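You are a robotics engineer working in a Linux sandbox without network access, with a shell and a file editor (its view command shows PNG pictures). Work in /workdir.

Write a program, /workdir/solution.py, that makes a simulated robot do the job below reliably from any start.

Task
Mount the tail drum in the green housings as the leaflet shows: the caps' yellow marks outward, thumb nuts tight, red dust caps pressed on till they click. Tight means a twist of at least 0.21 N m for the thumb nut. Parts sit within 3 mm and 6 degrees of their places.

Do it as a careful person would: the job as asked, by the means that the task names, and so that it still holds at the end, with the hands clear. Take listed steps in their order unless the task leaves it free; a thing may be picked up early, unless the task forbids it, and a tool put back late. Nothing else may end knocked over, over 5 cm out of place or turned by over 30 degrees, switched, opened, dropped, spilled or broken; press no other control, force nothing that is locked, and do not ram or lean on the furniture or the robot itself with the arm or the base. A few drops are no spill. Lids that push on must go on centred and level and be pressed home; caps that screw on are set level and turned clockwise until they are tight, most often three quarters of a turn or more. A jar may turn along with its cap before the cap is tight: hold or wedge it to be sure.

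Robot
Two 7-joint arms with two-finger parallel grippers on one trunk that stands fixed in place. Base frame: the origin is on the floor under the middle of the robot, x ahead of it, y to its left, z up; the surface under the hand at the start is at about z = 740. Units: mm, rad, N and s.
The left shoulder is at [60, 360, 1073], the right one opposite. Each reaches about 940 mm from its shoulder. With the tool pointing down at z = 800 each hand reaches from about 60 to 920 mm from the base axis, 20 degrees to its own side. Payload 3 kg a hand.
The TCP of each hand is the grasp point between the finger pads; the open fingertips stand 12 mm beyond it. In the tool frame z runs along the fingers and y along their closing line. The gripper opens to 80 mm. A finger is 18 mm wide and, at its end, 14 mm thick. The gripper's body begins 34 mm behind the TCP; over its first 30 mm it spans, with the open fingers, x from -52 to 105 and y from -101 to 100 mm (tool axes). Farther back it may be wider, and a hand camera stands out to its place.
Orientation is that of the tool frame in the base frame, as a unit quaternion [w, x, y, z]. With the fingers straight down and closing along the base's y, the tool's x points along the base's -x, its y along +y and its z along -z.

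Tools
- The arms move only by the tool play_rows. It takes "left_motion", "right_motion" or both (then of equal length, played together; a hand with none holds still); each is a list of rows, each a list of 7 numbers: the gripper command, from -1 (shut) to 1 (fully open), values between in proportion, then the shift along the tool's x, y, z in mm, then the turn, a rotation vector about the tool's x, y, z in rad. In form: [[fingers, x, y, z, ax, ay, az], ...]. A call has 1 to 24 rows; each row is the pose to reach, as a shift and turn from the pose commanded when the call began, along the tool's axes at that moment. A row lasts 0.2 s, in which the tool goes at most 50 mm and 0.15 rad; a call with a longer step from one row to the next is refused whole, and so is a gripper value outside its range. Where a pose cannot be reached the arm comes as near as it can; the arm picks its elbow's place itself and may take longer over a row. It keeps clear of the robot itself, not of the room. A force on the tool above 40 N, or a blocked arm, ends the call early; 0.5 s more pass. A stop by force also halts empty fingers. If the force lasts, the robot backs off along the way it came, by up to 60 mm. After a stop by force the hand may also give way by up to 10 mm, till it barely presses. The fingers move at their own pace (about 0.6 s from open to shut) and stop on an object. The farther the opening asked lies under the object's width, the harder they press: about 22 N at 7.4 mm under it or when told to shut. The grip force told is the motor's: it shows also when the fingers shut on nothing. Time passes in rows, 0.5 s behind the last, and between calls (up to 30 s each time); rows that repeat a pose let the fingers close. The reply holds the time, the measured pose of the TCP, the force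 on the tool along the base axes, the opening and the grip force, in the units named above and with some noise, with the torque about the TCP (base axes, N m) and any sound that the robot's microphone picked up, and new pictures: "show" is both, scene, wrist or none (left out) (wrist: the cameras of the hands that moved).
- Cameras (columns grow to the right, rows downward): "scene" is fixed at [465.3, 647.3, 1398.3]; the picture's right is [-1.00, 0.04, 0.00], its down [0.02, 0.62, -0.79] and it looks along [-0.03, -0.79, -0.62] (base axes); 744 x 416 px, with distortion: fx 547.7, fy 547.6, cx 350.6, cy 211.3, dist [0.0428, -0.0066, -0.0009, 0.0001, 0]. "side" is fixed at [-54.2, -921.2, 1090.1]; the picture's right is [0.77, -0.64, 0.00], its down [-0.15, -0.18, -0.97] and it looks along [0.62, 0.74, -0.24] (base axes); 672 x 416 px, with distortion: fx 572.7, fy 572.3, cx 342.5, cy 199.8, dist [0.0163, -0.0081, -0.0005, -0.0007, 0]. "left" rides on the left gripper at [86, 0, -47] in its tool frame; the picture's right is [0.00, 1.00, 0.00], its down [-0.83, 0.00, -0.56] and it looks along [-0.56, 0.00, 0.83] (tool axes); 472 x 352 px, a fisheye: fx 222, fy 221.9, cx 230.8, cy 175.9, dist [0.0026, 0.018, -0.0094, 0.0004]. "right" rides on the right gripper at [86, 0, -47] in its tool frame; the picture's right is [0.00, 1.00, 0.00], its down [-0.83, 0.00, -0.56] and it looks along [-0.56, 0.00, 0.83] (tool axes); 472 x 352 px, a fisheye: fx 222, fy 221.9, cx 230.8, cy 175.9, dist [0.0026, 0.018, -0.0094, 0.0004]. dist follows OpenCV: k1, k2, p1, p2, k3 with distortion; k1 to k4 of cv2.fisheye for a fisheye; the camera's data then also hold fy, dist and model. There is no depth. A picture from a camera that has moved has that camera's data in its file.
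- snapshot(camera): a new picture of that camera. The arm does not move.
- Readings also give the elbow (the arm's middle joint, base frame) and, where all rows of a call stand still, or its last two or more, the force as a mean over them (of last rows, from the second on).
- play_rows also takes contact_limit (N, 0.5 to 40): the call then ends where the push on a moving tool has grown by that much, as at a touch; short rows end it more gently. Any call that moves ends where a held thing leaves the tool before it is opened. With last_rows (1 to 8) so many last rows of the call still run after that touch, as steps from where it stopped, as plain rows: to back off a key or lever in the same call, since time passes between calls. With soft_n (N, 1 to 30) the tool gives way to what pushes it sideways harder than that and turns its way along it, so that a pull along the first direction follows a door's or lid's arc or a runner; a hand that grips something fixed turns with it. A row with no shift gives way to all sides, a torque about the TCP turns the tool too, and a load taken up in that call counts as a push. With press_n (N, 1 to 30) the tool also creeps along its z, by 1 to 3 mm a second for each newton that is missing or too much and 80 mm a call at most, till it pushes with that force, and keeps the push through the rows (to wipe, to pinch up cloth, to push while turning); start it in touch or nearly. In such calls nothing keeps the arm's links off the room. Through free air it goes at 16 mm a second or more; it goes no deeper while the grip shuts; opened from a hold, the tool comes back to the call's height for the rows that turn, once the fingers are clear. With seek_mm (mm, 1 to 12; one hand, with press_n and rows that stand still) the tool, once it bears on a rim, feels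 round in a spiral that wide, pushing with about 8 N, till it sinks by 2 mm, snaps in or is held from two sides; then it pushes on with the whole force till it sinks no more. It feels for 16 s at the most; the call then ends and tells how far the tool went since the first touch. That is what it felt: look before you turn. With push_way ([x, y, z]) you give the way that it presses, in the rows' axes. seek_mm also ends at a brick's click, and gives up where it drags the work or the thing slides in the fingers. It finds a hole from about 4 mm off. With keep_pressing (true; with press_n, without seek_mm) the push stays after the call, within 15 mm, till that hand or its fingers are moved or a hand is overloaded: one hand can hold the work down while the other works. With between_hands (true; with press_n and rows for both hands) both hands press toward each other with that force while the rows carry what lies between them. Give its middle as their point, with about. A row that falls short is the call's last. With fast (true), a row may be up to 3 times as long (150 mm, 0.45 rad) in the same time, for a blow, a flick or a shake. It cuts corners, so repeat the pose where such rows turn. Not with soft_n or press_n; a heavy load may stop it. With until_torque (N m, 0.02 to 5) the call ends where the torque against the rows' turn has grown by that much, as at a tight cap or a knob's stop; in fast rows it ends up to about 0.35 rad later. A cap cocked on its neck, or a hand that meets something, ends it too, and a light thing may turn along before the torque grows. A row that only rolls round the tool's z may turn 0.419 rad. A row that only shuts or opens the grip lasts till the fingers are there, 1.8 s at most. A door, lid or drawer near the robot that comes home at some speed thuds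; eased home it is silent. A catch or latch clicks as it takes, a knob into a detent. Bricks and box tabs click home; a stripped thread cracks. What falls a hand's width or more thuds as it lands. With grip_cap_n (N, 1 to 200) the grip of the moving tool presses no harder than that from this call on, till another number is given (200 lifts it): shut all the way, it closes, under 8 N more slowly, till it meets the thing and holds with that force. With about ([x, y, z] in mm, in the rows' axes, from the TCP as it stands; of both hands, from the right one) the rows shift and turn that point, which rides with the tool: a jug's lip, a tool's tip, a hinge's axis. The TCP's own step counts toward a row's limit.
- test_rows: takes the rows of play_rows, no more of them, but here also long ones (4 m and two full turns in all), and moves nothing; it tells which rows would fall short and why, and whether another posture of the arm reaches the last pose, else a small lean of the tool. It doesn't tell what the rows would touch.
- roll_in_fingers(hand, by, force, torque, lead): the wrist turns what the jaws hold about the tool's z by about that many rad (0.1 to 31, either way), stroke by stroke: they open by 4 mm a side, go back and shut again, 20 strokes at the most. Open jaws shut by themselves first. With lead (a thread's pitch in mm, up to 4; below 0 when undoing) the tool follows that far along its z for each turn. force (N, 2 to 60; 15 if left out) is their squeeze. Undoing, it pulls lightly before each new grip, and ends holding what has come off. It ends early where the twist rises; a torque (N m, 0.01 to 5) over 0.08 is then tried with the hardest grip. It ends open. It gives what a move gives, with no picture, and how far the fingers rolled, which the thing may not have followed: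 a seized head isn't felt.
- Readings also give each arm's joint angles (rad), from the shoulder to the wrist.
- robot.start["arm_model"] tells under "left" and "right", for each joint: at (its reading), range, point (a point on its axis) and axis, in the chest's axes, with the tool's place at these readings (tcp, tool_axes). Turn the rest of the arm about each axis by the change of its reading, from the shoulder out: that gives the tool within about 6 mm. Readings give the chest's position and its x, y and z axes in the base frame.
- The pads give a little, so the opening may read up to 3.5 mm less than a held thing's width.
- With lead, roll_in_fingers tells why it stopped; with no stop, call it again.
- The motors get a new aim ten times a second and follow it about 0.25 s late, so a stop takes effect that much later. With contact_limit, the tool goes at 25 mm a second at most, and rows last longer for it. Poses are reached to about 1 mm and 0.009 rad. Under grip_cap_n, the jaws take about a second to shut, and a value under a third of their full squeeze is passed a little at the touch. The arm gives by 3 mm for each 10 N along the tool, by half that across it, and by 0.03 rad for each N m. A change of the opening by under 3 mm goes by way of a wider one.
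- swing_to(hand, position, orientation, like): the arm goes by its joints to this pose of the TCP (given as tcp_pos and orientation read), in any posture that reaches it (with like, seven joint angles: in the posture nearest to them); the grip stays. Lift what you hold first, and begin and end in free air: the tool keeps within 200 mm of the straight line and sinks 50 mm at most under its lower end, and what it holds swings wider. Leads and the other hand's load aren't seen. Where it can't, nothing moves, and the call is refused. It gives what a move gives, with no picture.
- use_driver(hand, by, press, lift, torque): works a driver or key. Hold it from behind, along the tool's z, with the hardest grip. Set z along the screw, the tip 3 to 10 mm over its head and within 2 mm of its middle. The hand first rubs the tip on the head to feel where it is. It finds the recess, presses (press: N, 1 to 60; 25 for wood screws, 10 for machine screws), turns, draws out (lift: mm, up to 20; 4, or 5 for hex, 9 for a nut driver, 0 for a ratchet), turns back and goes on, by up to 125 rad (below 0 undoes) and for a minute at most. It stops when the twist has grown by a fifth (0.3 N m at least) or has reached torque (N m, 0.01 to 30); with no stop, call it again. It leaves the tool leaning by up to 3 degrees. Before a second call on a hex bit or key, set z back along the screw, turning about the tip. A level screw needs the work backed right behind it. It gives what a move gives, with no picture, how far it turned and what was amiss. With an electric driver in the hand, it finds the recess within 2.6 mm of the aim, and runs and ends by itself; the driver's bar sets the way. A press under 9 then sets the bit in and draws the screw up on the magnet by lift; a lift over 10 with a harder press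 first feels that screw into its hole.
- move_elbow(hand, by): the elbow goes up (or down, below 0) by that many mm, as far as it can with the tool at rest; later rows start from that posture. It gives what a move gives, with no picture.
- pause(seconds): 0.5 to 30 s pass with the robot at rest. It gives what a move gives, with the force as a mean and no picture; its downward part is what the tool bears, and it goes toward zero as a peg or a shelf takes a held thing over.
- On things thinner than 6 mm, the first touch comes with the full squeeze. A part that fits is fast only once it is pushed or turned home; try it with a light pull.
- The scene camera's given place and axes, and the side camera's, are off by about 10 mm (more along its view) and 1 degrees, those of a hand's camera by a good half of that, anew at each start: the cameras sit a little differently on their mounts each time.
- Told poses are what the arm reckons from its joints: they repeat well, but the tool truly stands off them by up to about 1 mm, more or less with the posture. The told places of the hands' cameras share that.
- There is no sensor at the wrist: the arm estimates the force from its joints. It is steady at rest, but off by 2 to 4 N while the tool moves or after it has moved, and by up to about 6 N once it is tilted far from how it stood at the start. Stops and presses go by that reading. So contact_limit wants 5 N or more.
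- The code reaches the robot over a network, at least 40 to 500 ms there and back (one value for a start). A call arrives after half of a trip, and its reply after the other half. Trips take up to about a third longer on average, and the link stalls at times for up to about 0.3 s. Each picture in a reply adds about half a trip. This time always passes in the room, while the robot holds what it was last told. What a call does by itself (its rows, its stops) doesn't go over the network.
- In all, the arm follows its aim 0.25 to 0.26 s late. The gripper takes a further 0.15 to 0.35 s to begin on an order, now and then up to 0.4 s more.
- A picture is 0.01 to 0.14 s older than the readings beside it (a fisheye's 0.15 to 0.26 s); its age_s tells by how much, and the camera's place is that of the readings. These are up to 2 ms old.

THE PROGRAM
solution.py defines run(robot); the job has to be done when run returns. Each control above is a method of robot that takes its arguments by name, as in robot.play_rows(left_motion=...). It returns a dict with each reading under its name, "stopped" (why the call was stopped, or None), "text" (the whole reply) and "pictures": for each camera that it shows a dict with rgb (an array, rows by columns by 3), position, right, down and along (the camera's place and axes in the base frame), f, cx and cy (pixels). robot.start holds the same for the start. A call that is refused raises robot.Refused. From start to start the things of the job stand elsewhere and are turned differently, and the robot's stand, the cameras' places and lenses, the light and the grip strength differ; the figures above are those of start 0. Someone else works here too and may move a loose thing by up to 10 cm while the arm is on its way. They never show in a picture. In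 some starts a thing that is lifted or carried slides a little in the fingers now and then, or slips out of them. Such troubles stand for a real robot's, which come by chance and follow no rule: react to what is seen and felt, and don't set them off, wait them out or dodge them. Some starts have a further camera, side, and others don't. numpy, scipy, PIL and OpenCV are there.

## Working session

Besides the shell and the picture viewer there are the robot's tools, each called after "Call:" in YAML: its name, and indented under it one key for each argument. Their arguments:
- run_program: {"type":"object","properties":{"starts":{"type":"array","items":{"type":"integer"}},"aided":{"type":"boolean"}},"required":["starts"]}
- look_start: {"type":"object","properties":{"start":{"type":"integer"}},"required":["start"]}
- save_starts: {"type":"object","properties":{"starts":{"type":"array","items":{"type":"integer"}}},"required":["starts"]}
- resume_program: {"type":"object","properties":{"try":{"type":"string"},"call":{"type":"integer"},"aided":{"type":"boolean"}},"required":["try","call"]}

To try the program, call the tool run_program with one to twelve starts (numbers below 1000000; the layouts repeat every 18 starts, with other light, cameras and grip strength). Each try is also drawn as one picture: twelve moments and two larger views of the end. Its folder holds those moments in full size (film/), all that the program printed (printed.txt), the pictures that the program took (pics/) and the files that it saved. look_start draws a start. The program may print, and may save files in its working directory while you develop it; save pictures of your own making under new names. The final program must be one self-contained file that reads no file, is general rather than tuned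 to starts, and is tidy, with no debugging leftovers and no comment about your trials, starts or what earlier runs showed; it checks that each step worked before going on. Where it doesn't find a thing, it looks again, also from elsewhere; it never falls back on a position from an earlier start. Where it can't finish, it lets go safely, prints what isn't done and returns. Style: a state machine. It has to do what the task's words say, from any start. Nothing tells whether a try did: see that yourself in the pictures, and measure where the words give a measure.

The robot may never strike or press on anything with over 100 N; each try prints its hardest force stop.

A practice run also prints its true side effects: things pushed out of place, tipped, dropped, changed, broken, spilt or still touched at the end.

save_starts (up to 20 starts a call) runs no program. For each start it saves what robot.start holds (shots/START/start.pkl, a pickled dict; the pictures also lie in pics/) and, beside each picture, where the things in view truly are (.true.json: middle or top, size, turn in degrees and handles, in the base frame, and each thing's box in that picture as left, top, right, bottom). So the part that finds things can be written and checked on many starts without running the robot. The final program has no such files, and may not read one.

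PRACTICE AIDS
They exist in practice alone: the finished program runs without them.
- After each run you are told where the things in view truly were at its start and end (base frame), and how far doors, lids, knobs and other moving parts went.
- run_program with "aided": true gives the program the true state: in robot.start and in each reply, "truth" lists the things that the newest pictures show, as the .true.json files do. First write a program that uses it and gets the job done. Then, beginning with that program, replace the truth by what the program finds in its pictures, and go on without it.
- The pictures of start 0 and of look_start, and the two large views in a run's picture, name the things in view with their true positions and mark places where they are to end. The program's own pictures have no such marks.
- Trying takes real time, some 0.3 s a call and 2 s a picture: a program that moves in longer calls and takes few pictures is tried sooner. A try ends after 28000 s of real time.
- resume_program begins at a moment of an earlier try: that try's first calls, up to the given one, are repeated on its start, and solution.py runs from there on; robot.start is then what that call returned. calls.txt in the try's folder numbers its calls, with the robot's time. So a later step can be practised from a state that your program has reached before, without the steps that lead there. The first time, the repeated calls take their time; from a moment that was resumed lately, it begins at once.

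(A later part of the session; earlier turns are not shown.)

```bash
cd /workdir; cat src/f_arm.py src/g_bench.py
```

```text
# ---------------------------------------------------------------- the arms

DOWN = np.diag([-1.0, 1.0, -1.0])
CRUISE = BENCH + 170        # height of the tool between places
HOVER = 70.0                # how far back from a grasp the hand looks at it
TOUCH = 7.0                 # the push that counts as a touch, in N
FULL_STRETCH = 716.0        # from the shoulder to the wrist


class Trouble(Exception):
    """A step did not work out."""


def down(yaw, pitch=0.0, roll=0.0):
    """A tool pointing down; with no yaw its camera is on the robot's side."""
    return turn(yaw * EZ) @ turn(pitch * EY) @ turn(roll * EX) @ DOWN


def between(start, goal, step=45.0, angle=0.14):
    """Poses on the straight way to the goal, one for each row."""
    shift, spin = goal.p - start.p, rotvec_of(goal.R @ start.R.T)
    count = int(max(norm(shift) / step, norm(spin) / angle)) + 1
    return [start.nudged(np.concatenate([shift, spin]) * k / count) for k in range(1, count + 1)]


class Link:
    """The line to the robot, and its latest reply."""

    def __init__(self, robot):
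        self.robot, self.reply, self.sounds = robot, robot.start, ""
        self.arms = [Arm(self, side) for side in HANDS]

    @property
    def snapped(self):
        return "snap" in self.sounds or "click" in self.sounds

    def call(self, control, **arguments):
        try:
            self.reply = getattr(self.robot, control)(**arguments)
        except self.robot.Refused as refusal:
            raise Trouble(f"the robot refused a move: {refusal}") from None
        self.sounds += " ".join(line for line in self.reply["text"].splitlines() if line.startswith("heard"))
        return self.reply

    def play(self, paths, look=False, **options):
        """Takes each arm through its poses, together; gives the arms' views at the end if asked."""
        count = max(map(len, paths.values())) + 2 * look
        paths = {arm: path + path[-1:] * (count - len(path)) for arm, path in paths.items()}
        origins = {arm: arm.pose for arm in paths}
        for first in range(0, count, 24):
            motions = {f"{arm.side}_motion": arm.rows(origins[arm], path[first:first + 24])
                       for arm, path in paths.items()}
            show = {"show": "wrist"} if look and first + 24 >= count else {}
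            self.call("play_rows", **motions, **show, **options)
            for arm in self.arms:
                arm.mind_load()
            if self.reply["stopped"] and not options:
                raise Trouble(f"a move was {self.reply['stopped']}")
            if self.reply["stopped"]:
                break
            origins = {arm: path[first:first + 24][-1] for arm, path in paths.items()}
        return [arm.look() for arm in paths] if look else None


class Arm:
    """One arm with its gripper and camera."""

    def __init__(self, link, side):
        self.link, self.side = link, side
        self.sign = 1 if side == "left" else -1
        chest = Pose(link.reply["chest position"], np.array(link.reply["chest axes"]).T)
        self.shoulder = chest([60, 360 * self.sign, 0])
        self.home = Pose([330, 450 * self.sign, BENCH + 270], down(-20 * DEG * self.sign))
        self.grip, self.held, self.held_width = 1.0, None, 0.0
        self.mounts, self.camera_error = [], Pose()
        self.sighting = None, None

    def reading(self, name):
        return self.link.reply[f"{self.side}_{name}"]

    @property
    def told(self):
        return Pose(self.reading("tcp_pos"), Rotation.from_quat(np.roll(self.reading("orientation"), -1)).as_matrix())

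    @property
    def pose(self):
        """The tool's pose; a picture's camera pose tells it more steadily than the joints do."""
        reply, view = self.sighting
        return view.tool if reply is self.link.reply else self.told

    @property
    def width(self):
        return self.reading("gripper_width")

    @property
    def mount(self):
        """The camera's told pose in the tool's axes."""
        turns = Rotation.from_matrix([mount.R for mount in self.mounts])
        return Pose(np.mean([mount.p for mount in self.mounts], 0), turns.mean().as_matrix())

    def look(self):
        """The view from where the hand is now."""
        reply = self.link.reply
        if self.sighting[0] is not reply:
            pictures = reply.get("pictures") or {}
            if self.side not in pictures:
                pictures = self.link.robot.snapshot(camera=self.side)["pictures"]
            view = View(pictures[self.side])
            if len(self.mounts) < 24:
                self.mounts.append(self.told.inv @ view.told)
            view.pose, view.tool = view.told @ self.camera_error, view.told @ self.mount.inv
            view.screens = [(hand_shape(self.width), view.tool)]
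            if self.held:
                view.screens.append((self.held.shape, view.tool @ self.held.pose))
            self.sighting = reply, view
        return self.sighting[1]

    def rows(self, origin, poses):
        steps = [origin.inv @ pose for pose in poses]
        return [[float(x) for x in (self.grip, *step.p, *rotvec_of(step.R))] for step in steps]

    def spare_yaw(self, tool):
        """The tool's yaw, counted from the middle of the range that the wrist has at this place."""
        return wrap(heading(-tool.R[:, 0]) - heading(tool.p - self.shoulder) + self.sign * 45 * DEG)

    def stretch(self, tool):
        """How far the wrist must be from the shoulder for this tool pose."""
        flange = tool([0, 0, -207]) - self.shoulder
        return float(np.hypot(flange @ tool.axis, norm(np.cross(flange, tool.axis)) - 88))

    def reaches(self, tool):
        return self.stretch(tool) < FULL_STRETCH and abs(self.spare_yaw(tool)) < 155 * DEG

    def nearest(self, tool):
        """This tool pose, drawn toward the shoulder until it is within easy reach."""
        while self.stretch(tool) > FULL_STRETCH - 20:
            tool = tool.shifted(5 * unit((self.shoulder - tool.p) * [1, 1, 0]))
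        return tool

    def way(self, start, goal, step=45.0):
        """Poses on a straight line to the goal, turning the way round that the wrist allows."""
        yaws = [heading(-tool.R[:, 0]) for tool in (start, goal)]
        swing = (self.spare_yaw(goal) - self.spare_yaw(start)
                 + wrap(heading(goal.p - self.shoulder) - heading(start.p - self.shoulder)))
        first, last = (turn(-yaw * EZ) @ tool.R for yaw, tool in zip(yaws, (start, goal)))
        lean = rotvec_of(last @ first.T)
        count = int(max(norm(goal.p - start.p) / step, (abs(swing) + norm(lean)) / 0.14)) + 1
        return [Pose(start.p + (goal.p - start.p) * share, turn((yaws[0] + swing * share) * EZ) @ turn(lean * share) @ first)
                for share in np.arange(1, count + 1) / count]

    def route(self, goal, height=CRUISE, step=45.0):
        """Poses that go up to a safe height, across and down to the goal."""
        start = self.pose
        rise = start.shifted(EZ * max(0, height - start.p[2]))
        above = goal.shifted(EZ * max(0, height - goal.p[2]))
        path = between(start, rise, step) if height > start.p[2] + 2 else []
        path += self.way(path[-1] if path else start, above, step)
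        return path + (between(above, goal, step) if height > goal.p[2] else [])

    def play(self, path, look=False, **options):
        views = self.link.play({self: path}, look, **options)
        return views[0] if look else None

    def move(self, goal, step=45.0, look=False, **options):
        return self.play(between(self.pose, goal, step), look, **options)

    def travel(self, goal, height=CRUISE, look=False, step=45.0):
        view = self.play(self.route(goal, height, step), look)
        if norm(self.pose.p - goal.p) > 10 or norm(rotvec_of(self.pose.R @ goal.R.T)) > 0.1:
            raise Trouble(f"the {self.side} hand did not get to where it was sent")
        return view

    def rise(self):
        """Lifts the tool straight up out of the work."""
        if self.pose.p[2] < CRUISE - 5:
            self.move(self.pose.shifted((CRUISE - self.pose.p[2]) * EZ), step=20)

    def feel(self, goal, force=TOUCH, look=False):
        """Moves slowly to the goal, but no farther than to a push of this force."""
        return self.move(goal, 5, look, contact_limit=force)

    def set_opening(self, opening):
        self.grip = float(np.clip(opening / 40 - 1, -1, 1))

    def fingers(self, opening, look=False):
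        """Opens or shuts the fingers with the tool at rest."""
        self.set_opening(opening)
        return self.play([self.pose] * 2, look)

    def holds(self, kind):
        return bool(self.held) and self.held.kind == kind

    def take_up(self, part):
        """Notes that the fingers hold this part; its pose is in the tool's axes."""
        self.held, self.held_width = part, self.width

    def let_go(self, play=4.5):
        self.held = None
        self.fingers(self.width + 1 + 2 * play)

    def mind_load(self):
        if self.held and self.width < self.held_width - 4:
            kind, self.held = self.held.kind, None
            raise Trouble(f"the {kind} slipped out of the fingers")

    def check_hold(self, view, screens=()):
        """The held part's pose in the tool's axes as this view shows it, allowing for a slide in the fingers.

        One picture tells little about depth, so a small part is taken to slide only toward the fingertips.
        """
        held, tool = self.held, view.tool
        view.screens = view.screens[:1]
        best = fit(held.shape, tool @ held.pose, [view], [0.4, 0.6, 0.4, 0.1, 0.5, 0.1], tool.R, screens, (3, 2, 1.5, 1.5))
        if best.support < 0.85 * held.merit:
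            spread = [2.5 if max(SIZES[held.kind]) > 30 else 0.3, 0.6, 2.5, 0.1, 5, 0.1]
            guesses = [tool @ held.pose.nudged(np.array([0, 0, drop, 0, tilt * DEG, 0]))
                       for drop in (-3, 0, 3, 6, 9) for tilt in (0, -8, 8, -16, 16)]
            slid = max((fit(held.shape, guess, [view], spread, tool.R, screens) for guess in guesses),
                       key=lambda result: result.support)
            if slid.support > best.support + 0.1:
                best, held.pose = slid, tool.inv @ slid.pose
            held.merit = max(best.support, 0.5)
        view.screens.append((held.shape, best.pose))
        return tool.inv @ best.pose


# ---------------------------------------------------------------- what lies on the bench, and how to take it

PLAY = 4.5                  # between an open finger and what it is to take
FLAT_PITCH = 30 * DEG       # of a tool that takes a flat-lying ring to thread it
RINGS = ("spacer", "bearing")
# How far over a part's origin the TCP may be, the best first: across a lying part, by its faces, round an upright one.
ACROSS = {"drum": (2, 6), "shaft": (2, 6), "spacer": (1, 7), "bearing": (0, 5.5)}
BY_FACES = {"spacer": (4, 13), "bearing": (8, 19), "disc": (26,)}
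UPRIGHT = {"spacer": (10,), "bearing": (0,), "disc": (0,), "cap": (28, 32), "nut": (8.5, 12), "dust cap": (6, 11)}
# The cardboard trays look like the bench. Each runs from under its part toward the robot's left.
TRAYS = {
    "shaft": Shape().box([-26, -95, 0], [26, 210, 3]).box([-24, -66, 0], [24, -50, 30])
    .box([-24, 50, 0], [24, 66, 30]).box([-26, 125, 0], [26, 195, 30]),
    "disc": Shape().box([-28, -12, 0], [28, 122, 3]).box([-20, -9, 0], [20, 9, 32])
    .box([-20, 36, 0], [20, 58, 30]).box([-15, 90, 0], [15, 112, 24]),
}


@lru_cache
def hand_points(opening):
    """Points on the fingers and on the underside of the hand."""
    cloud = np.vstack([hand_shape(opening).cloud, CAMERA_BODY.cloud])
    return cloud[cloud[:, 2] > -34.5][::2]


@dataclass
class Grasp:
    """A way to take a part: the tool's pose, the part's width between the pads, and how awkward it is."""
    arm: Arm
    part: Part
    tool: Pose
    width: float
    cost: float

    @property
    def opening(self):
        return min(80.0, self.width + 2 * PLAY)


def holds(part, to_mount):
    """Tool poses for a part, with its width and a small cost; only some hold it as it has to be mounted."""
    kind, (radius, half) = part.kind, SIZES[part.kind]
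    leans = [(0, 0)] if to_mount else [(0, 0), (15 * DEG, 0), (-15 * DEG, 0)]
    opposite, ways = np.array([0, np.pi]), []
    if kind == "cap":
        ways.append((heading(part.pose.R[:, 0]) + opposite, 2 * half, UPRIGHT[kind], leans))
    elif part.upright:
        leans = [(FLAT_PITCH, 0)] if to_mount and kind in RINGS else leans
        ways.append((np.arange(0, 360, 15) * DEG, 2 * radius, UPRIGHT[kind], leans))
    else:
        yaws = heading(part.pose.axis) + opposite
        if kind in ACROSS:
            ways.append((yaws, 2 * radius, ACROSS[kind], leans + [(0, roll * DEG) for roll in (-20, -10, 10, 20)]))
        if kind == "disc" or (kind in BY_FACES and not to_mount):
            ways.append((yaws + np.pi / 2, 2 * half, BY_FACES[kind], leans))
    for yaws, width, heights, leans in ways:
        for yaw, height, (pitch, roll) in itertools.product(yaws, heights, leans):
            tool = Pose(part.pose.p - height * down(yaw, 0, roll)[:, 2], down(yaw, pitch, roll))
            dip = BENCH + 2.5 - tool(hand_points(width + 2 * PLAY))[:, 2].min()
            if dip <= 0 or not roll:
                yield tool.shifted(max(dip, 0) * EZ), width, 0.15 * (height - heights[0]) + 2 * abs(pitch) + 2 * abs(roll)


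class Bench:
    """The base, the parts that are mounted on it, and the loose things round it."""

    def __init__(self, base):
        self.base = base
        self.mounted = set()        # the seats that are filled
        self.loose, self.trays, self.views = [], [], []
        self.failed = []            # tool poses at which a part could not be taken

    def level_base(self):
        self.base = Pose([*self.base.p[:2], BENCH + AXIS_HEIGHT], turn(heading(self.base.R[:, 0]) * EZ))

    def lying(self, kind):
        return [part for part in self.loose if part.kind == kind]

    def on_seats(self, but=None):
        return [(SHAPES[seat.kind], self.base @ seat.pose) for seat in self.mounted if seat != but]

    def on_base(self, spot):
        return bool((np.abs(self.base.inv(spot)[:2]) < [70, 115]).all())

    def take_stock(self, views, wanted):
        """Finds loose parts anew; wanted tells the kinds, and how many of each there should be."""
        self.views = (list(views) + self.views)[:8]
        others = [part for part in self.loose if part.kind not in wanted]
        middle = self.base.p[:2] - [70, 0]
        found = distinct(others + [part for kind in wanted if wanted[kind] > 0
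                                   for part in find_parts(kind, views, middle, (300, 480), self.on_base)])
        self.loose = others + [part for kind in wanted for part in
                               [part for part in found if part.kind == kind and part.merit > 0.12][:wanted[kind]]]
        for part in self.loose:
            self.note_tray(part)

    def remember(self, views):
        """Keeps the latest close views beside those of the survey."""
        self.views = self.views[:8] + (self.views[8:] + views)[-6:]

    def find_again(self, part, views):
        """The part as found within a hand's breadth of where it was, or None."""
        self.remember(views)
        others = [other for other in self.loose if other is not part]
        found = [seen for seen in find_parts(part.kind, views, part.pose.p[:2], (150, 150), self.on_base)
                 if seen.merit > 0.2 and all(norm(seen.pose.p - other.pose.p) > 10 for other in others)]
        return found[0] if found else None

    def note_tray(self, part):
        if part.kind in TRAYS and part.pose.p[2] > BENCH + 20:
            leftward = heading(part.pose.axis * np.sign(part.pose.axis[1]))
            place = Pose([*part.pose.p[:2], BENCH], turn((leftward - np.pi / 2) * EZ))
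            self.trays = [tray for tray in self.trays if norm(tray[1].p - place.p) > 30] + [(TRAYS[part.kind], place)]

    def room(self, points, but=()):
        """How far each point is from the nearest known thing, up to 60 mm."""
        gaps = np.full(len(points), 60.0)
        loose = [(part.shape, part.pose) for part in self.loose if part not in but]
        for shape, pose in [(BASE, self.base)] + self.on_seats() + self.trays + loose:
            local = pose.inv(points)
            near = ((local > shape.bounds[0] - 60) & (local < shape.bounds[1] + 60)).all(1)
            gaps[near] = np.minimum(gaps[near], shape.gap(local[near]))
        return gaps

    def blindness(self, points):
        """A cost for the points at the back of the bench behind which no picture shows bare wood."""
        points = points[::5]
        seen = np.max([sample(view.bare_wood, view.project(points)) for view in self.views], 0) > 0.5
        at_back = (points[:, 0] > self.base.p[0] - 100) & (points[:, 2] > BENCH + 25)
        return 25 * np.mean(at_back & ~seen & (self.room(points) > 25))

    def misses(self, tool):
        """A cost for the failed tries that had the fingers about where this tool pose has them."""
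        return 3.0 * sum(norm(other.p - tool.p) < 8 and abs(other.R[:, 1] @ tool.R[:, 1]) > 0.9 for other in self.failed)

    @staticmethod
    def strain(arm, tool):
        """A cost for a tool pose near the end of the arm's reach or its wrist's range, or far on the other side."""
        hover = tool @ Pose(-HOVER * EZ)
        if not (arm.reaches(tool) and arm.reaches(hover)):
            return np.inf
        return (3 * ramp(max(arm.stretch(tool), arm.stretch(hover)), 670, FULL_STRETCH) + (arm.spare_yaw(tool) / 2) ** 2
                + 5 * ramp(-arm.sign * hover.p[1], 180, 330))

    def awkwardness(self, arm, tool, opening, but=()):
        """Zero for a tool pose with room and reach to spare, above 5 where the hand would touch something."""
        strain = self.strain(arm, tool)
        if np.isinf(strain):
            return strain
        points = tool(hand_points(opening))
        return strain + max(0, 6 - self.room(points, but).min()) + self.blindness(points)

    def grasps(self, parts, arms, to_mount=True, gone=()):
        """All the ways for these arms to take one of these parts, the best first, as if some things were gone."""
        grasps = [Grasp(arm, part, *hold) for part in parts for arm in arms for hold in holds(part, to_mount)]
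        for grasp in grasps:
            grasp.cost += (self.awkwardness(grasp.arm, grasp.tool, grasp.opening, [grasp.part, *gone])
                           + self.misses(grasp.tool) + 0.7 * arms.index(grasp.arm))
        return sorted((grasp for grasp in grasps if np.isfinite(grasp.cost)), key=lambda grasp: grasp.cost)

    def free_spots(self, radius, arms, toward):
        """Places of bare bench for a thing of this radius that all these arms reach, the best first."""
        spots = floor_grid(self.base.p[:2] - [50, 0], (210, 400))[::4, ::4].reshape(-1, 3)
        spots = spots[[all(arm.stretch(Pose(spot + 20 * EZ, DOWN)) < 680 and arm.sign * spot[1] > -260 for arm in arms)
                       for spot in spots]]
        ring = np.array([level(angle) * (radius + out) for angle in np.arange(12) * 30 * DEG for out in (-10, 10, 25)])
        wood = plan_view(self.views, spots[:, None] + ring, ["wood"])[0].mean(1)
        score = (np.minimum(self.room(spots + 2 * EZ) - radius, 30) + 0.4 * self.room(spots + 70 * EZ)
                 + 60 * wood + 0.03 * spots @ toward)
        return spots[np.argsort(-score)]
```

```bash
cd /workdir; cat src/h_hands.py src/i_drum.py
```

```text
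# ---------------------------------------------------------------- taking things and putting them down

GOOD_SIGHT = 0.3            # the merit of a part that is surely seen
AWKWARD = 4.5


class Hands:
    """Both arms at the bench: they look round, take parts and carry them over to each other."""

    def __init__(self, robot):
        self.link = Link(robot)
        self.arms, self.bench = self.link.arms, None

    def other(self, arm):
        return self.arms[arm is self.arms[0]]

    def look_from(self, poses):
        """Takes both arms to these poses, or as near as they reach, and gives their views."""
        return self.link.play({arm: arm.route(arm.nearest(pose), CRUISE - 40) for arm, pose in zip(self.arms, poses)}, True)

    def locate_base(self):
        views = []
        for x, y in ((480, 230), (620, 330), (380, 160)):
            views += self.look_from([Pose([x, arm.sign * y, BENCH + 280], down(0, 10 * DEG)) for arm in self.arms])
            base = find_base(views)
            if base:
                return base.pose
        raise Trouble("the base with the green housings is not in sight")

    def calibrate(self, base):
        """Finds how each camera sits on its hand, from looks at the wood on either side of the base."""
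        stops = ((50, 18, 50, -45), (50, 0, -50, 45), (-20, 15, -35, -60), (-20, 0, 35, 60),
                 (-95, 18, -65, 0), (-95, 0, 65, 0), (-165, 15, 0, 65), (-165, 0, 0, -65))
        pending = list(self.arms)
        for ahead, aside in ((-110, 240), (-20, 270)):
            centres = [np.array([*(base.p[:2] + [ahead, arm.sign * aside]), BENCH + 135]) for arm in self.arms]
            views = [self.look_from([Pose(centre + [dx, arm.sign * dy, 0], down(arm.sign * yaw * DEG, pitch * DEG))
                                     for arm, centre in zip(self.arms, centres)]) for yaw, pitch, dx, dy in stops]
            for arm, own, centre in zip(self.arms, zip(*views), centres):
                error = mount_error(own, centre) if arm in pending else None
                if error:
                    arm.camera_error = error
                    pending.remove(arm)
            if not pending:
                return
        raise Trouble("the hand cameras could not be calibrated")

    def look_round(self, arms, wanted, round_number=0):
        """Looks over the bench from above, each round from other places, and finds the base and these parts."""
        views, shift = [], (0, 45, -45)[round_number % 3]
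        for ahead, sideways in ((-130, 115), (60, 115), (60, -115), (-130, -115)):
            poses = {arm: Pose([*(self.bench.base.p[:2] + [ahead + shift, 235 * arm.sign + sideways]), BENCH + 260],
                               down(0, 15 * DEG)) for arm in arms}
            if len(arms) == 1:
                self.make_way(arms[0], poses[arms[0]].p)
            views += self.link.play({arm: arm.route(arm.nearest(pose)) for arm, pose in poses.items()}, True)
        base = find_base(views)
        if base and base.support > 0.3:
            self.bench.base = base.pose
        self.bench.take_stock(views, wanted)

    def make_way(self, arm, spot):
        """Takes the other arm out of the way of work at this spot."""
        other = self.other(arm)
        if other.holds("drum"):
            wanted = other.sign * (spot[1] - other.pose.p[1]) + 240
            if wanted > 10:
                other.move(other.pose.shifted(other.sign * wanted * EY), step=30)
        else:
            aside = other.home.shifted(other.sign * max(0, other.sign * (spot[1] - other.home.p[1]) + 350) * EY)
            if norm(other.pose.p - aside.p) > 20:
                other.travel(aside)

    def stand_clear(self):
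        """Lifts the hands and takes them to their own sides, first the one that is at work."""
        for arm in sorted(self.arms, key=lambda arm: arm.sign * arm.pose.p[1]):
            arm.rise()
            if not arm.holds("drum") and arm.sign * arm.pose.p[1] < 200:
                arm.travel(arm.home)

    def sight(self, arm, part, view):
        """Renews the part's pose from a close view, seeking round about if it has been moved."""
        seen = appraise(part.kind, part.pose, [view])
        if seen.merit < GOOD_SIGHT:
            spot = part.pose.p * [1, 1, 0] + (BENCH + 190) * EZ
            yaw = heading(spot - arm.shoulder)
            views = [arm.travel(arm.nearest(Pose(spot + 40 * side * level(yaw + np.pi / 2), down(yaw, 10 * DEG))), look=True)
                     for side in (-1, 1)]
            seen = self.bench.find_again(part, views + [view])
        if seen is None:
            self.bench.loose.remove(part)
            raise Trouble(f"a {part.kind} is not where it was")
        part.pose, part.merit = seen.pose, seen.merit

    def pick(self, grasp):
        """Takes the part and lifts it; False if it has to be tried in another way."""
        arm, part, expected = grasp.arm, grasp.part, grasp.part.pose
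        self.make_way(arm, grasp.tool.p)
        arm.set_opening(grasp.opening)
        first = arm.travel(grasp.tool @ Pose(-HOVER * EZ), look=True)
        self.bench.remember([first])
        self.sight(arm, part, first)
        change = part.pose @ expected.inv
        if arm.look() is not first or norm(part.pose.p - expected.p) > 8 or norm(rotvec_of(change.R)) > 12 * DEG:
            return False
        tool = change @ grasp.tool
        arm.move(tool @ Pose(-(HOVER - 25) * EZ))
        second = arm.feel(tool, look=True)
        spread = [1.5, 1.5, 0.6, 0.5, 0.5, 0.01 if part.round else 2]
        lying = fit(part.shape, part.pose, [first, second], spread).pose
        in_place = fit(part.shape, lying, [second], spread, reaches=(2, 1.5)).support > 0.25
        if in_place and norm(arm.pose.p - tool.p) < 3.5:
            arm.fingers(0)
            if abs(arm.width - grasp.width + 1) < 3:
                self.bench.loose.remove(part)
                arm.take_up(Part(part.kind, between_pads(second.tool.inv @ lying)))
                arm.move(arm.pose.shifted(30 * EZ), step=10)
                return True
            arm.fingers(grasp.opening)
        self.bench.failed.append(tool)
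        arm.move(tool @ Pose(-HOVER * EZ), step=20)
        return False

    def take(self, kind, arms, to_mount=True, parts=None):
        """Has one of these arms take a loose part of this kind unless it holds one, and gives that arm."""
        for arm in arms:
            if arm.holds(kind):
                return arm
        for _ in range(8):
            choice = [part for part in self.bench.lying(kind) if parts is None or part in parts]
            grasps = self.bench.grasps(choice, arms, to_mount)
            if not grasps:
                break
            if grasps[0].arm.held:
                self.put_down(grasps[0].arm, self.other(grasps[0].arm))
            elif self.pick(grasps[0]):
                return grasps[0].arm
        raise Trouble(f"no {kind} could be taken")

    def put_down(self, arm, taker):
        """Sets what the arm holds on bare bench where the taker reaches it well."""
        kind, pose = arm.held.kind, arm.pose
        upright = abs((pose @ arm.held.pose).axis[2]) > 0.7
        spots = self.bench.free_spots(SHAFT_END if kind == "drum" else max(SIZES[kind]), [arm, taker], taker.sign * EY)
        for _ in range(4):
            tool = min((self.resting_tool(arm, spots[0], upright, yaw) for yaw in np.arange(0, 360, 30) * DEG),
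                       key=lambda tool: self.bench.awkwardness(arm, tool, min(80.0, round(arm.width + 12))))
            self.make_way(arm, tool.p)
            view = arm.travel(tool.shifted(HOVER * EZ), look=True)
            held = arm.check_hold(view)
            if plan_view([view], spots[0] + SIZES[kind][0] * np.pad(FAN, ((0, 0), (0, 1))), ["wood"]).mean() > 0.5:
                lowest = (tool @ held)(arm.held.shape.cloud)[:, 2].min()
                tool = tool.shifted((BENCH - lowest - 0.3) * EZ)
                arm.move(tool.shifted(12 * EZ), step=20)
                arm.feel(tool)
                self.bench.loose.append(Part(kind, arm.pose @ held))
                arm.let_go()
                arm.move(arm.pose @ Pose(-HOVER * EZ), step=15)
                return
            spots = spots[np.linalg.norm(spots - spots[0], axis=1) > 50]
        raise Trouble(f"there is no room to set the {kind} down")

    @staticmethod
    def resting_tool(arm, spot, upright, yaw):
        """The tool's pose, turned by this yaw, in which what it holds rests level on the spot."""
        axis = arm.pose.R @ arm.held.pose.axis
        flat = np.sign(axis[2]) * EZ if upright else unit(axis * [1, 1, 0])
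        R = turn(yaw * EZ) @ turn_between(axis, flat) @ arm.pose.R
        below = (Pose(R=R) @ arm.held.pose)(arm.held.shape.cloud)[:, 2].min()
        return Pose(spot - R @ arm.held.pose.p * [1, 1, 0] - below * EZ, R)

    def bring_near(self, part, taker, gone=()):
        """Moves a part to a free place if the taker cannot take it well where it lies."""
        mounting = [grasp.cost for grasp in self.bench.grasps([part], [taker], gone=gone)]
        anyhow = [grasp.cost for grasp in self.bench.grasps([part], self.arms, to_mount=False)]
        if anyhow and min(mounting, default=np.inf) > max(AWKWARD, min(anyhow) + 2):
            self.put_down(self.take(part.kind, self.arms, to_mount=False, parts=[part]), taker)

    def fetch(self, kind, arms):
        """Has one of these arms take a part of this kind, which is first moved if none lies well for them."""
        for arm in self.arms:
            if arm.holds(kind) and arm not in arms:
                self.put_down(arm, arms[0])
        parts = self.bench.lying(kind)
        if not any(arm.holds(kind) for arm in arms) and all(grasp.cost > AWKWARD for grasp in self.bench.grasps(parts, arms)):
            for grasp in self.bench.grasps(parts, self.arms, to_mount=False)[:1]:
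                self.bring_near(grasp.part, arms[0])
        return self.take(kind, arms)


def between_pads(pose):
    """A part's pose in the tool's axes once the pads have centred and squared it."""
    square = max(pose.R.T, key=lambda axis: abs(axis[1]))
    if abs(pose.axis[1]) < 0.5 and abs(square[1]) < 0.98:
        spin = turn_between(pose.axis, unit(pose.axis * [1, 0, 1]))
    else:
        spin = turn_between(square, np.sign(square[1]) * EY)
    return Pose(pose.p * [1, 0, 1], spin @ pose.R)


# ---------------------------------------------------------------- building the drum in the air

NEAR, FAR = -1, 1           # the ends of the shaft, as seen from the robot
SHAFT_END, DRUM_END, FINGER_SIDE = SIZES["shaft"][1], SIZES["drum"][1], 9.0
RING_ORDER = (("spacer", FAR), ("spacer", NEAR), ("bearing", NEAR), ("bearing", FAR))
STICK_OUT = -8.0            # the shaft's middle while its near tip has to show beyond each ring
BEARINGS_APART = 147.0      # between their middles, so that they pass the housings' lips
CHAMFERS = {"shaft": 2.0, "bearing": 0.8}
AIM_OFFSETS = ((0, 0), (0, 1), (0, -1), (1, 0), (-1, 0), (0, 2), (0, -2))     # along the feeder's y and z, try by try


class Stack:
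    """The drum, held level in one hand, while the other hand feeds parts onto its axis from the opposite side.

    The shaft slides freely in the drum, so a ring that misses it pushes it along without any force being felt.
    The holder's camera therefore watches the near end, and a ring is let go only if that end has stayed.
    """

    def __init__(self, hands):
        self.hands, (self.holder, self.feeder) = hands, hands.arms
        self.shaft = None               # where the shaft's middle is along the axis
        self.rings = {}                 # the same for each ring, by its kind and end
        self.mismatch = np.zeros(3)     # from where the holder reckons the drum to where the feeder does
        self.swing, self.looks, self.misses = 0.0, {}, 0

    def station(self):
        """The holder's pose between the arms."""
        sign = self.holder.sign
        return Pose([max(510, self.hands.bench.base.p[0] - 110), 0, BENCH + 245], down(sign * self.swing, 0, -sign * np.pi / 2))

    def present(self):
        """Brings the drum to the station and gives its pose."""
        holder, place = self.holder, self.station()
        if norm(holder.pose.p - place.p) > 5 or norm(rotvec_of(holder.pose.R @ place.R.T)) > 0.05:
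            holder.travel(place, place.p[2] - 10, look=True, step=30)
        return self.drum_pose(holder.look())

    def drum_pose(self, view):
        """The drum's pose in the holder's view, with its axis toward the far end."""
        def forward(held):
            return view.tool @ Pose.along(held.p, held.axis * np.sign(-held.axis[0]))
        return forward(self.holder.check_hold(view, self.pieces(forward(self.holder.held.pose), "drum")))

    def pieces(self, drum, but=None):
        """The shapes and poses of the drum and of all that is on it."""
        offsets = [("drum", 0.0), ("shaft", self.shaft)] + [(kind, at) for (kind, _), at in self.rings.items()]
        return [(SHAPES[kind], drum @ Pose(at * EZ)) for kind, at in offsets if at is not None and kind != but]

    def near_end_shift(self):
        """How far the outermost piece at the near end has shifted, or None if it is not seen about there.

        Its chamfer is sought in the holder's picture, and has to look as it did when it was first seen.
        """
        view = self.holder.look()
        drum = self.drum_pose(view)
        kind = "bearing" if ("bearing", NEAR) in self.rings else "shaft"
        radius, half = SIZES[kind]
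        chamfer = self.rings.get(("bearing", NEAR), self.shaft) - half + CHAMFERS[kind]
        shifts = np.arange(4.5, -5, -0.25)
        arc = np.array([radius * level(heading(drum.inv(view.pose.p)) + angle) for angle in np.linspace(-50, 50, 21) * DEG])
        strip = sample(view.opponent, view.project(drum(arc + (chamfer + shifts)[:, None, None] * EZ)))
        change = np.linalg.norm(np.roll(strip, -1, 0) - np.roll(strip, 1, 0), axis=-1).mean(1) / (strip[..., 0].mean(1) + 40)
        for k in np.flatnonzero((change == ndimage.maximum_filter1d(change, 7)) & (change > 0.05) & (np.abs(shifts) < 3.1)):
            look = strip[k - 3:k + 6, :, 0].ravel()
            if np.corrcoef(self.looks.setdefault((kind, self.swing), look), look)[0, 1] > 0.7:
                return shifts[k]
        return None

    def note_shift(self, shift):
        self.shaft += shift
        if ("bearing", NEAR) in self.rings:
            self.rings["bearing", NEAR] += shift

    def feeding_pose(self, held, drum, at):
        """The feeder's pose that has the held part on the axis, this far from the drum's middle."""
        entry = -np.sign(at) * drum.axis
        R = down(heading(drum.axis), 0, self.holder.sign * np.pi / 2)
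        lead = R @ held.axis
        lead *= np.sign(held.axis[2] if abs(held.axis[2]) > 0.7 else lead @ entry)
        R = turn_between(lead, entry) @ R
        return Pose(drum(at * EZ) - R @ held.p, R)

    def aside(self, drum):
        """The level direction from the axis toward the feeder."""
        return self.holder.sign * unit(np.cross(drum.axis, EZ))

    def meet(self, held, end):
        """Brings first the feeder and then the drum to the station; gives the drum's pose for the feeder."""
        self.swing = (np.pi / 2 - FLAT_PITCH) / 2 * (abs(held.axis[2]) > 0.7)
        place = self.station()
        gate = self.feeding_pose(held, Pose.along(place.p + self.feeder.sign * 170 * EY, -place.R[:, 0]), 60 * end)
        if norm(self.feeder.pose.p - gate.p) > 220 or norm(rotvec_of(self.feeder.pose.R @ gate.R.T)) > 0.3:
            self.feeder.travel(gate, gate.p[2] - 10)
        return self.present().shifted(self.mismatch)

    def come_in(self, ready, drum, end):
        """Takes the feeder from beside the drum to a pose just beyond an end, the last of the way along the axis."""
        outside = ready.shifted(8 * end * drum.axis)
        corner = outside.shifted(55 * self.aside(drum))
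        self.feeder.play(between(self.feeder.pose, corner, 30) + between(corner, outside, 15) + [outside] * 2)
        self.feeder.move(ready, step=4, look=True)

    def withdraw(self, drum, end, length=10):
        """Takes the feeder off along the axis and then aside."""
        clear = self.feeder.pose.shifted(end * length * drum.axis)
        self.feeder.play(between(self.feeder.pose, clear, 8) + between(clear, clear.shifted(80 * self.aside(drum)), 30))

    def aim(self, end, mouth):
        """Lines the held part up with the axis as the feeder's own camera sees it; gives the axis and the hold."""
        feeder, half = self.feeder, SIZES[self.feeder.held.kind][1]
        drum = self.meet(feeder.held.pose, end)
        R = self.feeding_pose(feeder.held.pose, drum, end).R
        beside = drum(mouth * EZ) + 55 * self.aside(drum) + 30 * feeder.held.upright * end * drum.axis
        views = [feeder.move(Pose(beside + rise * EZ, R), step=30, look=True) for rise in (38, -38)]
        holds = [feeder.check_hold(view) for view in views]
        held = Pose((holds[0].p + holds[1].p) / 2 if norm(holds[0].p - holds[1].p) < 1 else holds[1].p, holds[1].R)
        holder = [(hand_shape(self.holder.width), self.holder.pose)]
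        seen = fit(SHAPES["drum"], drum, views, [2.5, 2.5, 2.5, 0.3, 0.3, 0.01], drum.R, self.pieces(drum, "drum") + holder)
        if seen.support < 0.3:
            raise Trouble("the drum is not seen in the other hand")
        self.mismatch, axis = self.mismatch + seen.pose.p - drum.p, seen.pose
        if self.shaft is not None:
            along = Pose(self.shaft * EZ)
            axis = fit(SHAPES["shaft"], axis @ along, views, [0.7, 0.7, 0.7, 0.1, 0.1, 0.01], axis.R,
                       self.pieces(axis, "shaft") + holder, reaches=(3, 2, 1.5, 1.5)).pose @ along.inv
        up, deep = AIM_OFFSETS[self.misses % len(AIM_OFFSETS)]
        axis = axis.shifted(up * EZ + deep * self.aside(axis))
        self.come_in(self.feeding_pose(held, axis, mouth + end * (half + 4)), axis, end)
        return axis, held

    def feed(self, held, axis, at, force=10.0):
        """Moves the held part along the axis to this place, or until it bears; gives where it got to."""
        def place():
            return axis.inv((self.feeder.pose @ held).p)[2]
        first = self.feeding_pose(held, axis, place())
        self.feeder.play([first] + between(first, self.feeding_pose(held, axis, at), 5), contact_limit=force)
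        return place()

    def note_miss(self):
        self.misses += 1
        if self.misses % len(AIM_OFFSETS) == 0:
            raise Trouble(f"the {self.feeder.held.kind} does not find its way in")

    def insert_shaft(self):
        """Tries to feed the shaft into the drum as far as the fingers allow, and lets it go there."""
        axis, held = self.aim(NEAR, -DRUM_END)
        reached = self.feed(held, axis, -(DRUM_END + FINGER_SIDE + 5))
        if reached < -SHAFT_END:
            self.withdraw(axis, NEAR, max(reached + DRUM_END + SHAFT_END, 0) + 8)
            self.note_miss()
            return
        self.shaft, self.misses = reached, 0
        self.feeder.let_go()
        self.withdraw(axis, NEAR)

    def set_shaft(self):
        """Pushes the shaft to its place for the next ring, and looks that it is there."""
        wanted = 0.4 if ("bearing", NEAR) in self.rings else STICK_OUT
        for doubt in (-20, 20, -20, 20, 0):
            if abs(self.shaft - wanted) > 2:
                self.push_shaft(wanted)
            shift = self.near_end_shift()
            self.note_shift(doubt if shift is None else shift)
            if shift is not None and abs(self.shaft - wanted) <= 2:
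                return
        self.looks.clear()
        raise Trouble("the shaft's end is not seen where it should be")

    def push_shaft(self, wanted):
        """Pushes the shaft along with the side of a finger; a bearing at its near end comes to lie flush."""
        end, finger = np.sign(self.shaft - wanted), Pose.along([0, self.feeder.width / 2 + 9, 2], EX)
        drum = self.meet(finger, end)
        self.come_in(self.feeding_pose(finger, drum, self.shaft + end * (SHAFT_END + FINGER_SIDE + 6)), drum, end)
        self.feed(finger, drum, wanted + end * (SHAFT_END + FINGER_SIDE), 12)
        self.withdraw(drum, end)
        self.shaft = wanted
        if ("bearing", NEAR) in self.rings:
            self.rings["bearing", NEAR] = wanted - SHAFT_END + SIZES["bearing"][1]

    def thread(self, end):
        """Tries to thread the ring that the feeder holds onto this end, and lets it go if it has passed."""
        kind, tip = self.feeder.held.kind, self.shaft + end * SHAFT_END
        half = SIZES[kind][1]
        if kind == "spacer":
            at = end * (DRUM_END + half + 0.5)
        else:
            at = tip + half + 5 if end == NEAR else self.rings["bearing", NEAR] + BEARINGS_APART
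        axis, held = self.aim(end, tip)
        before = self.near_end_shift()
        reached = self.feed(held, axis, at)
        after = self.near_end_shift()
        depth = end * (tip - reached) + half
        if None in (before, after) or abs(after - before) > 1.6 or depth < half + 1:
            self.withdraw(axis, end, depth + 6)
            shift = self.near_end_shift()
            self.note_shift(-end * depth if shift is None else shift)
            self.note_miss()
            return
        self.misses, self.hands.link.sounds = 0, ""
        self.feeder.let_go()
        self.withdraw(axis, end)
        if "thud" in self.hands.link.sounds:
            raise Trouble(f"the {kind} fell off the shaft")
        self.rings[kind, end] = reached
```

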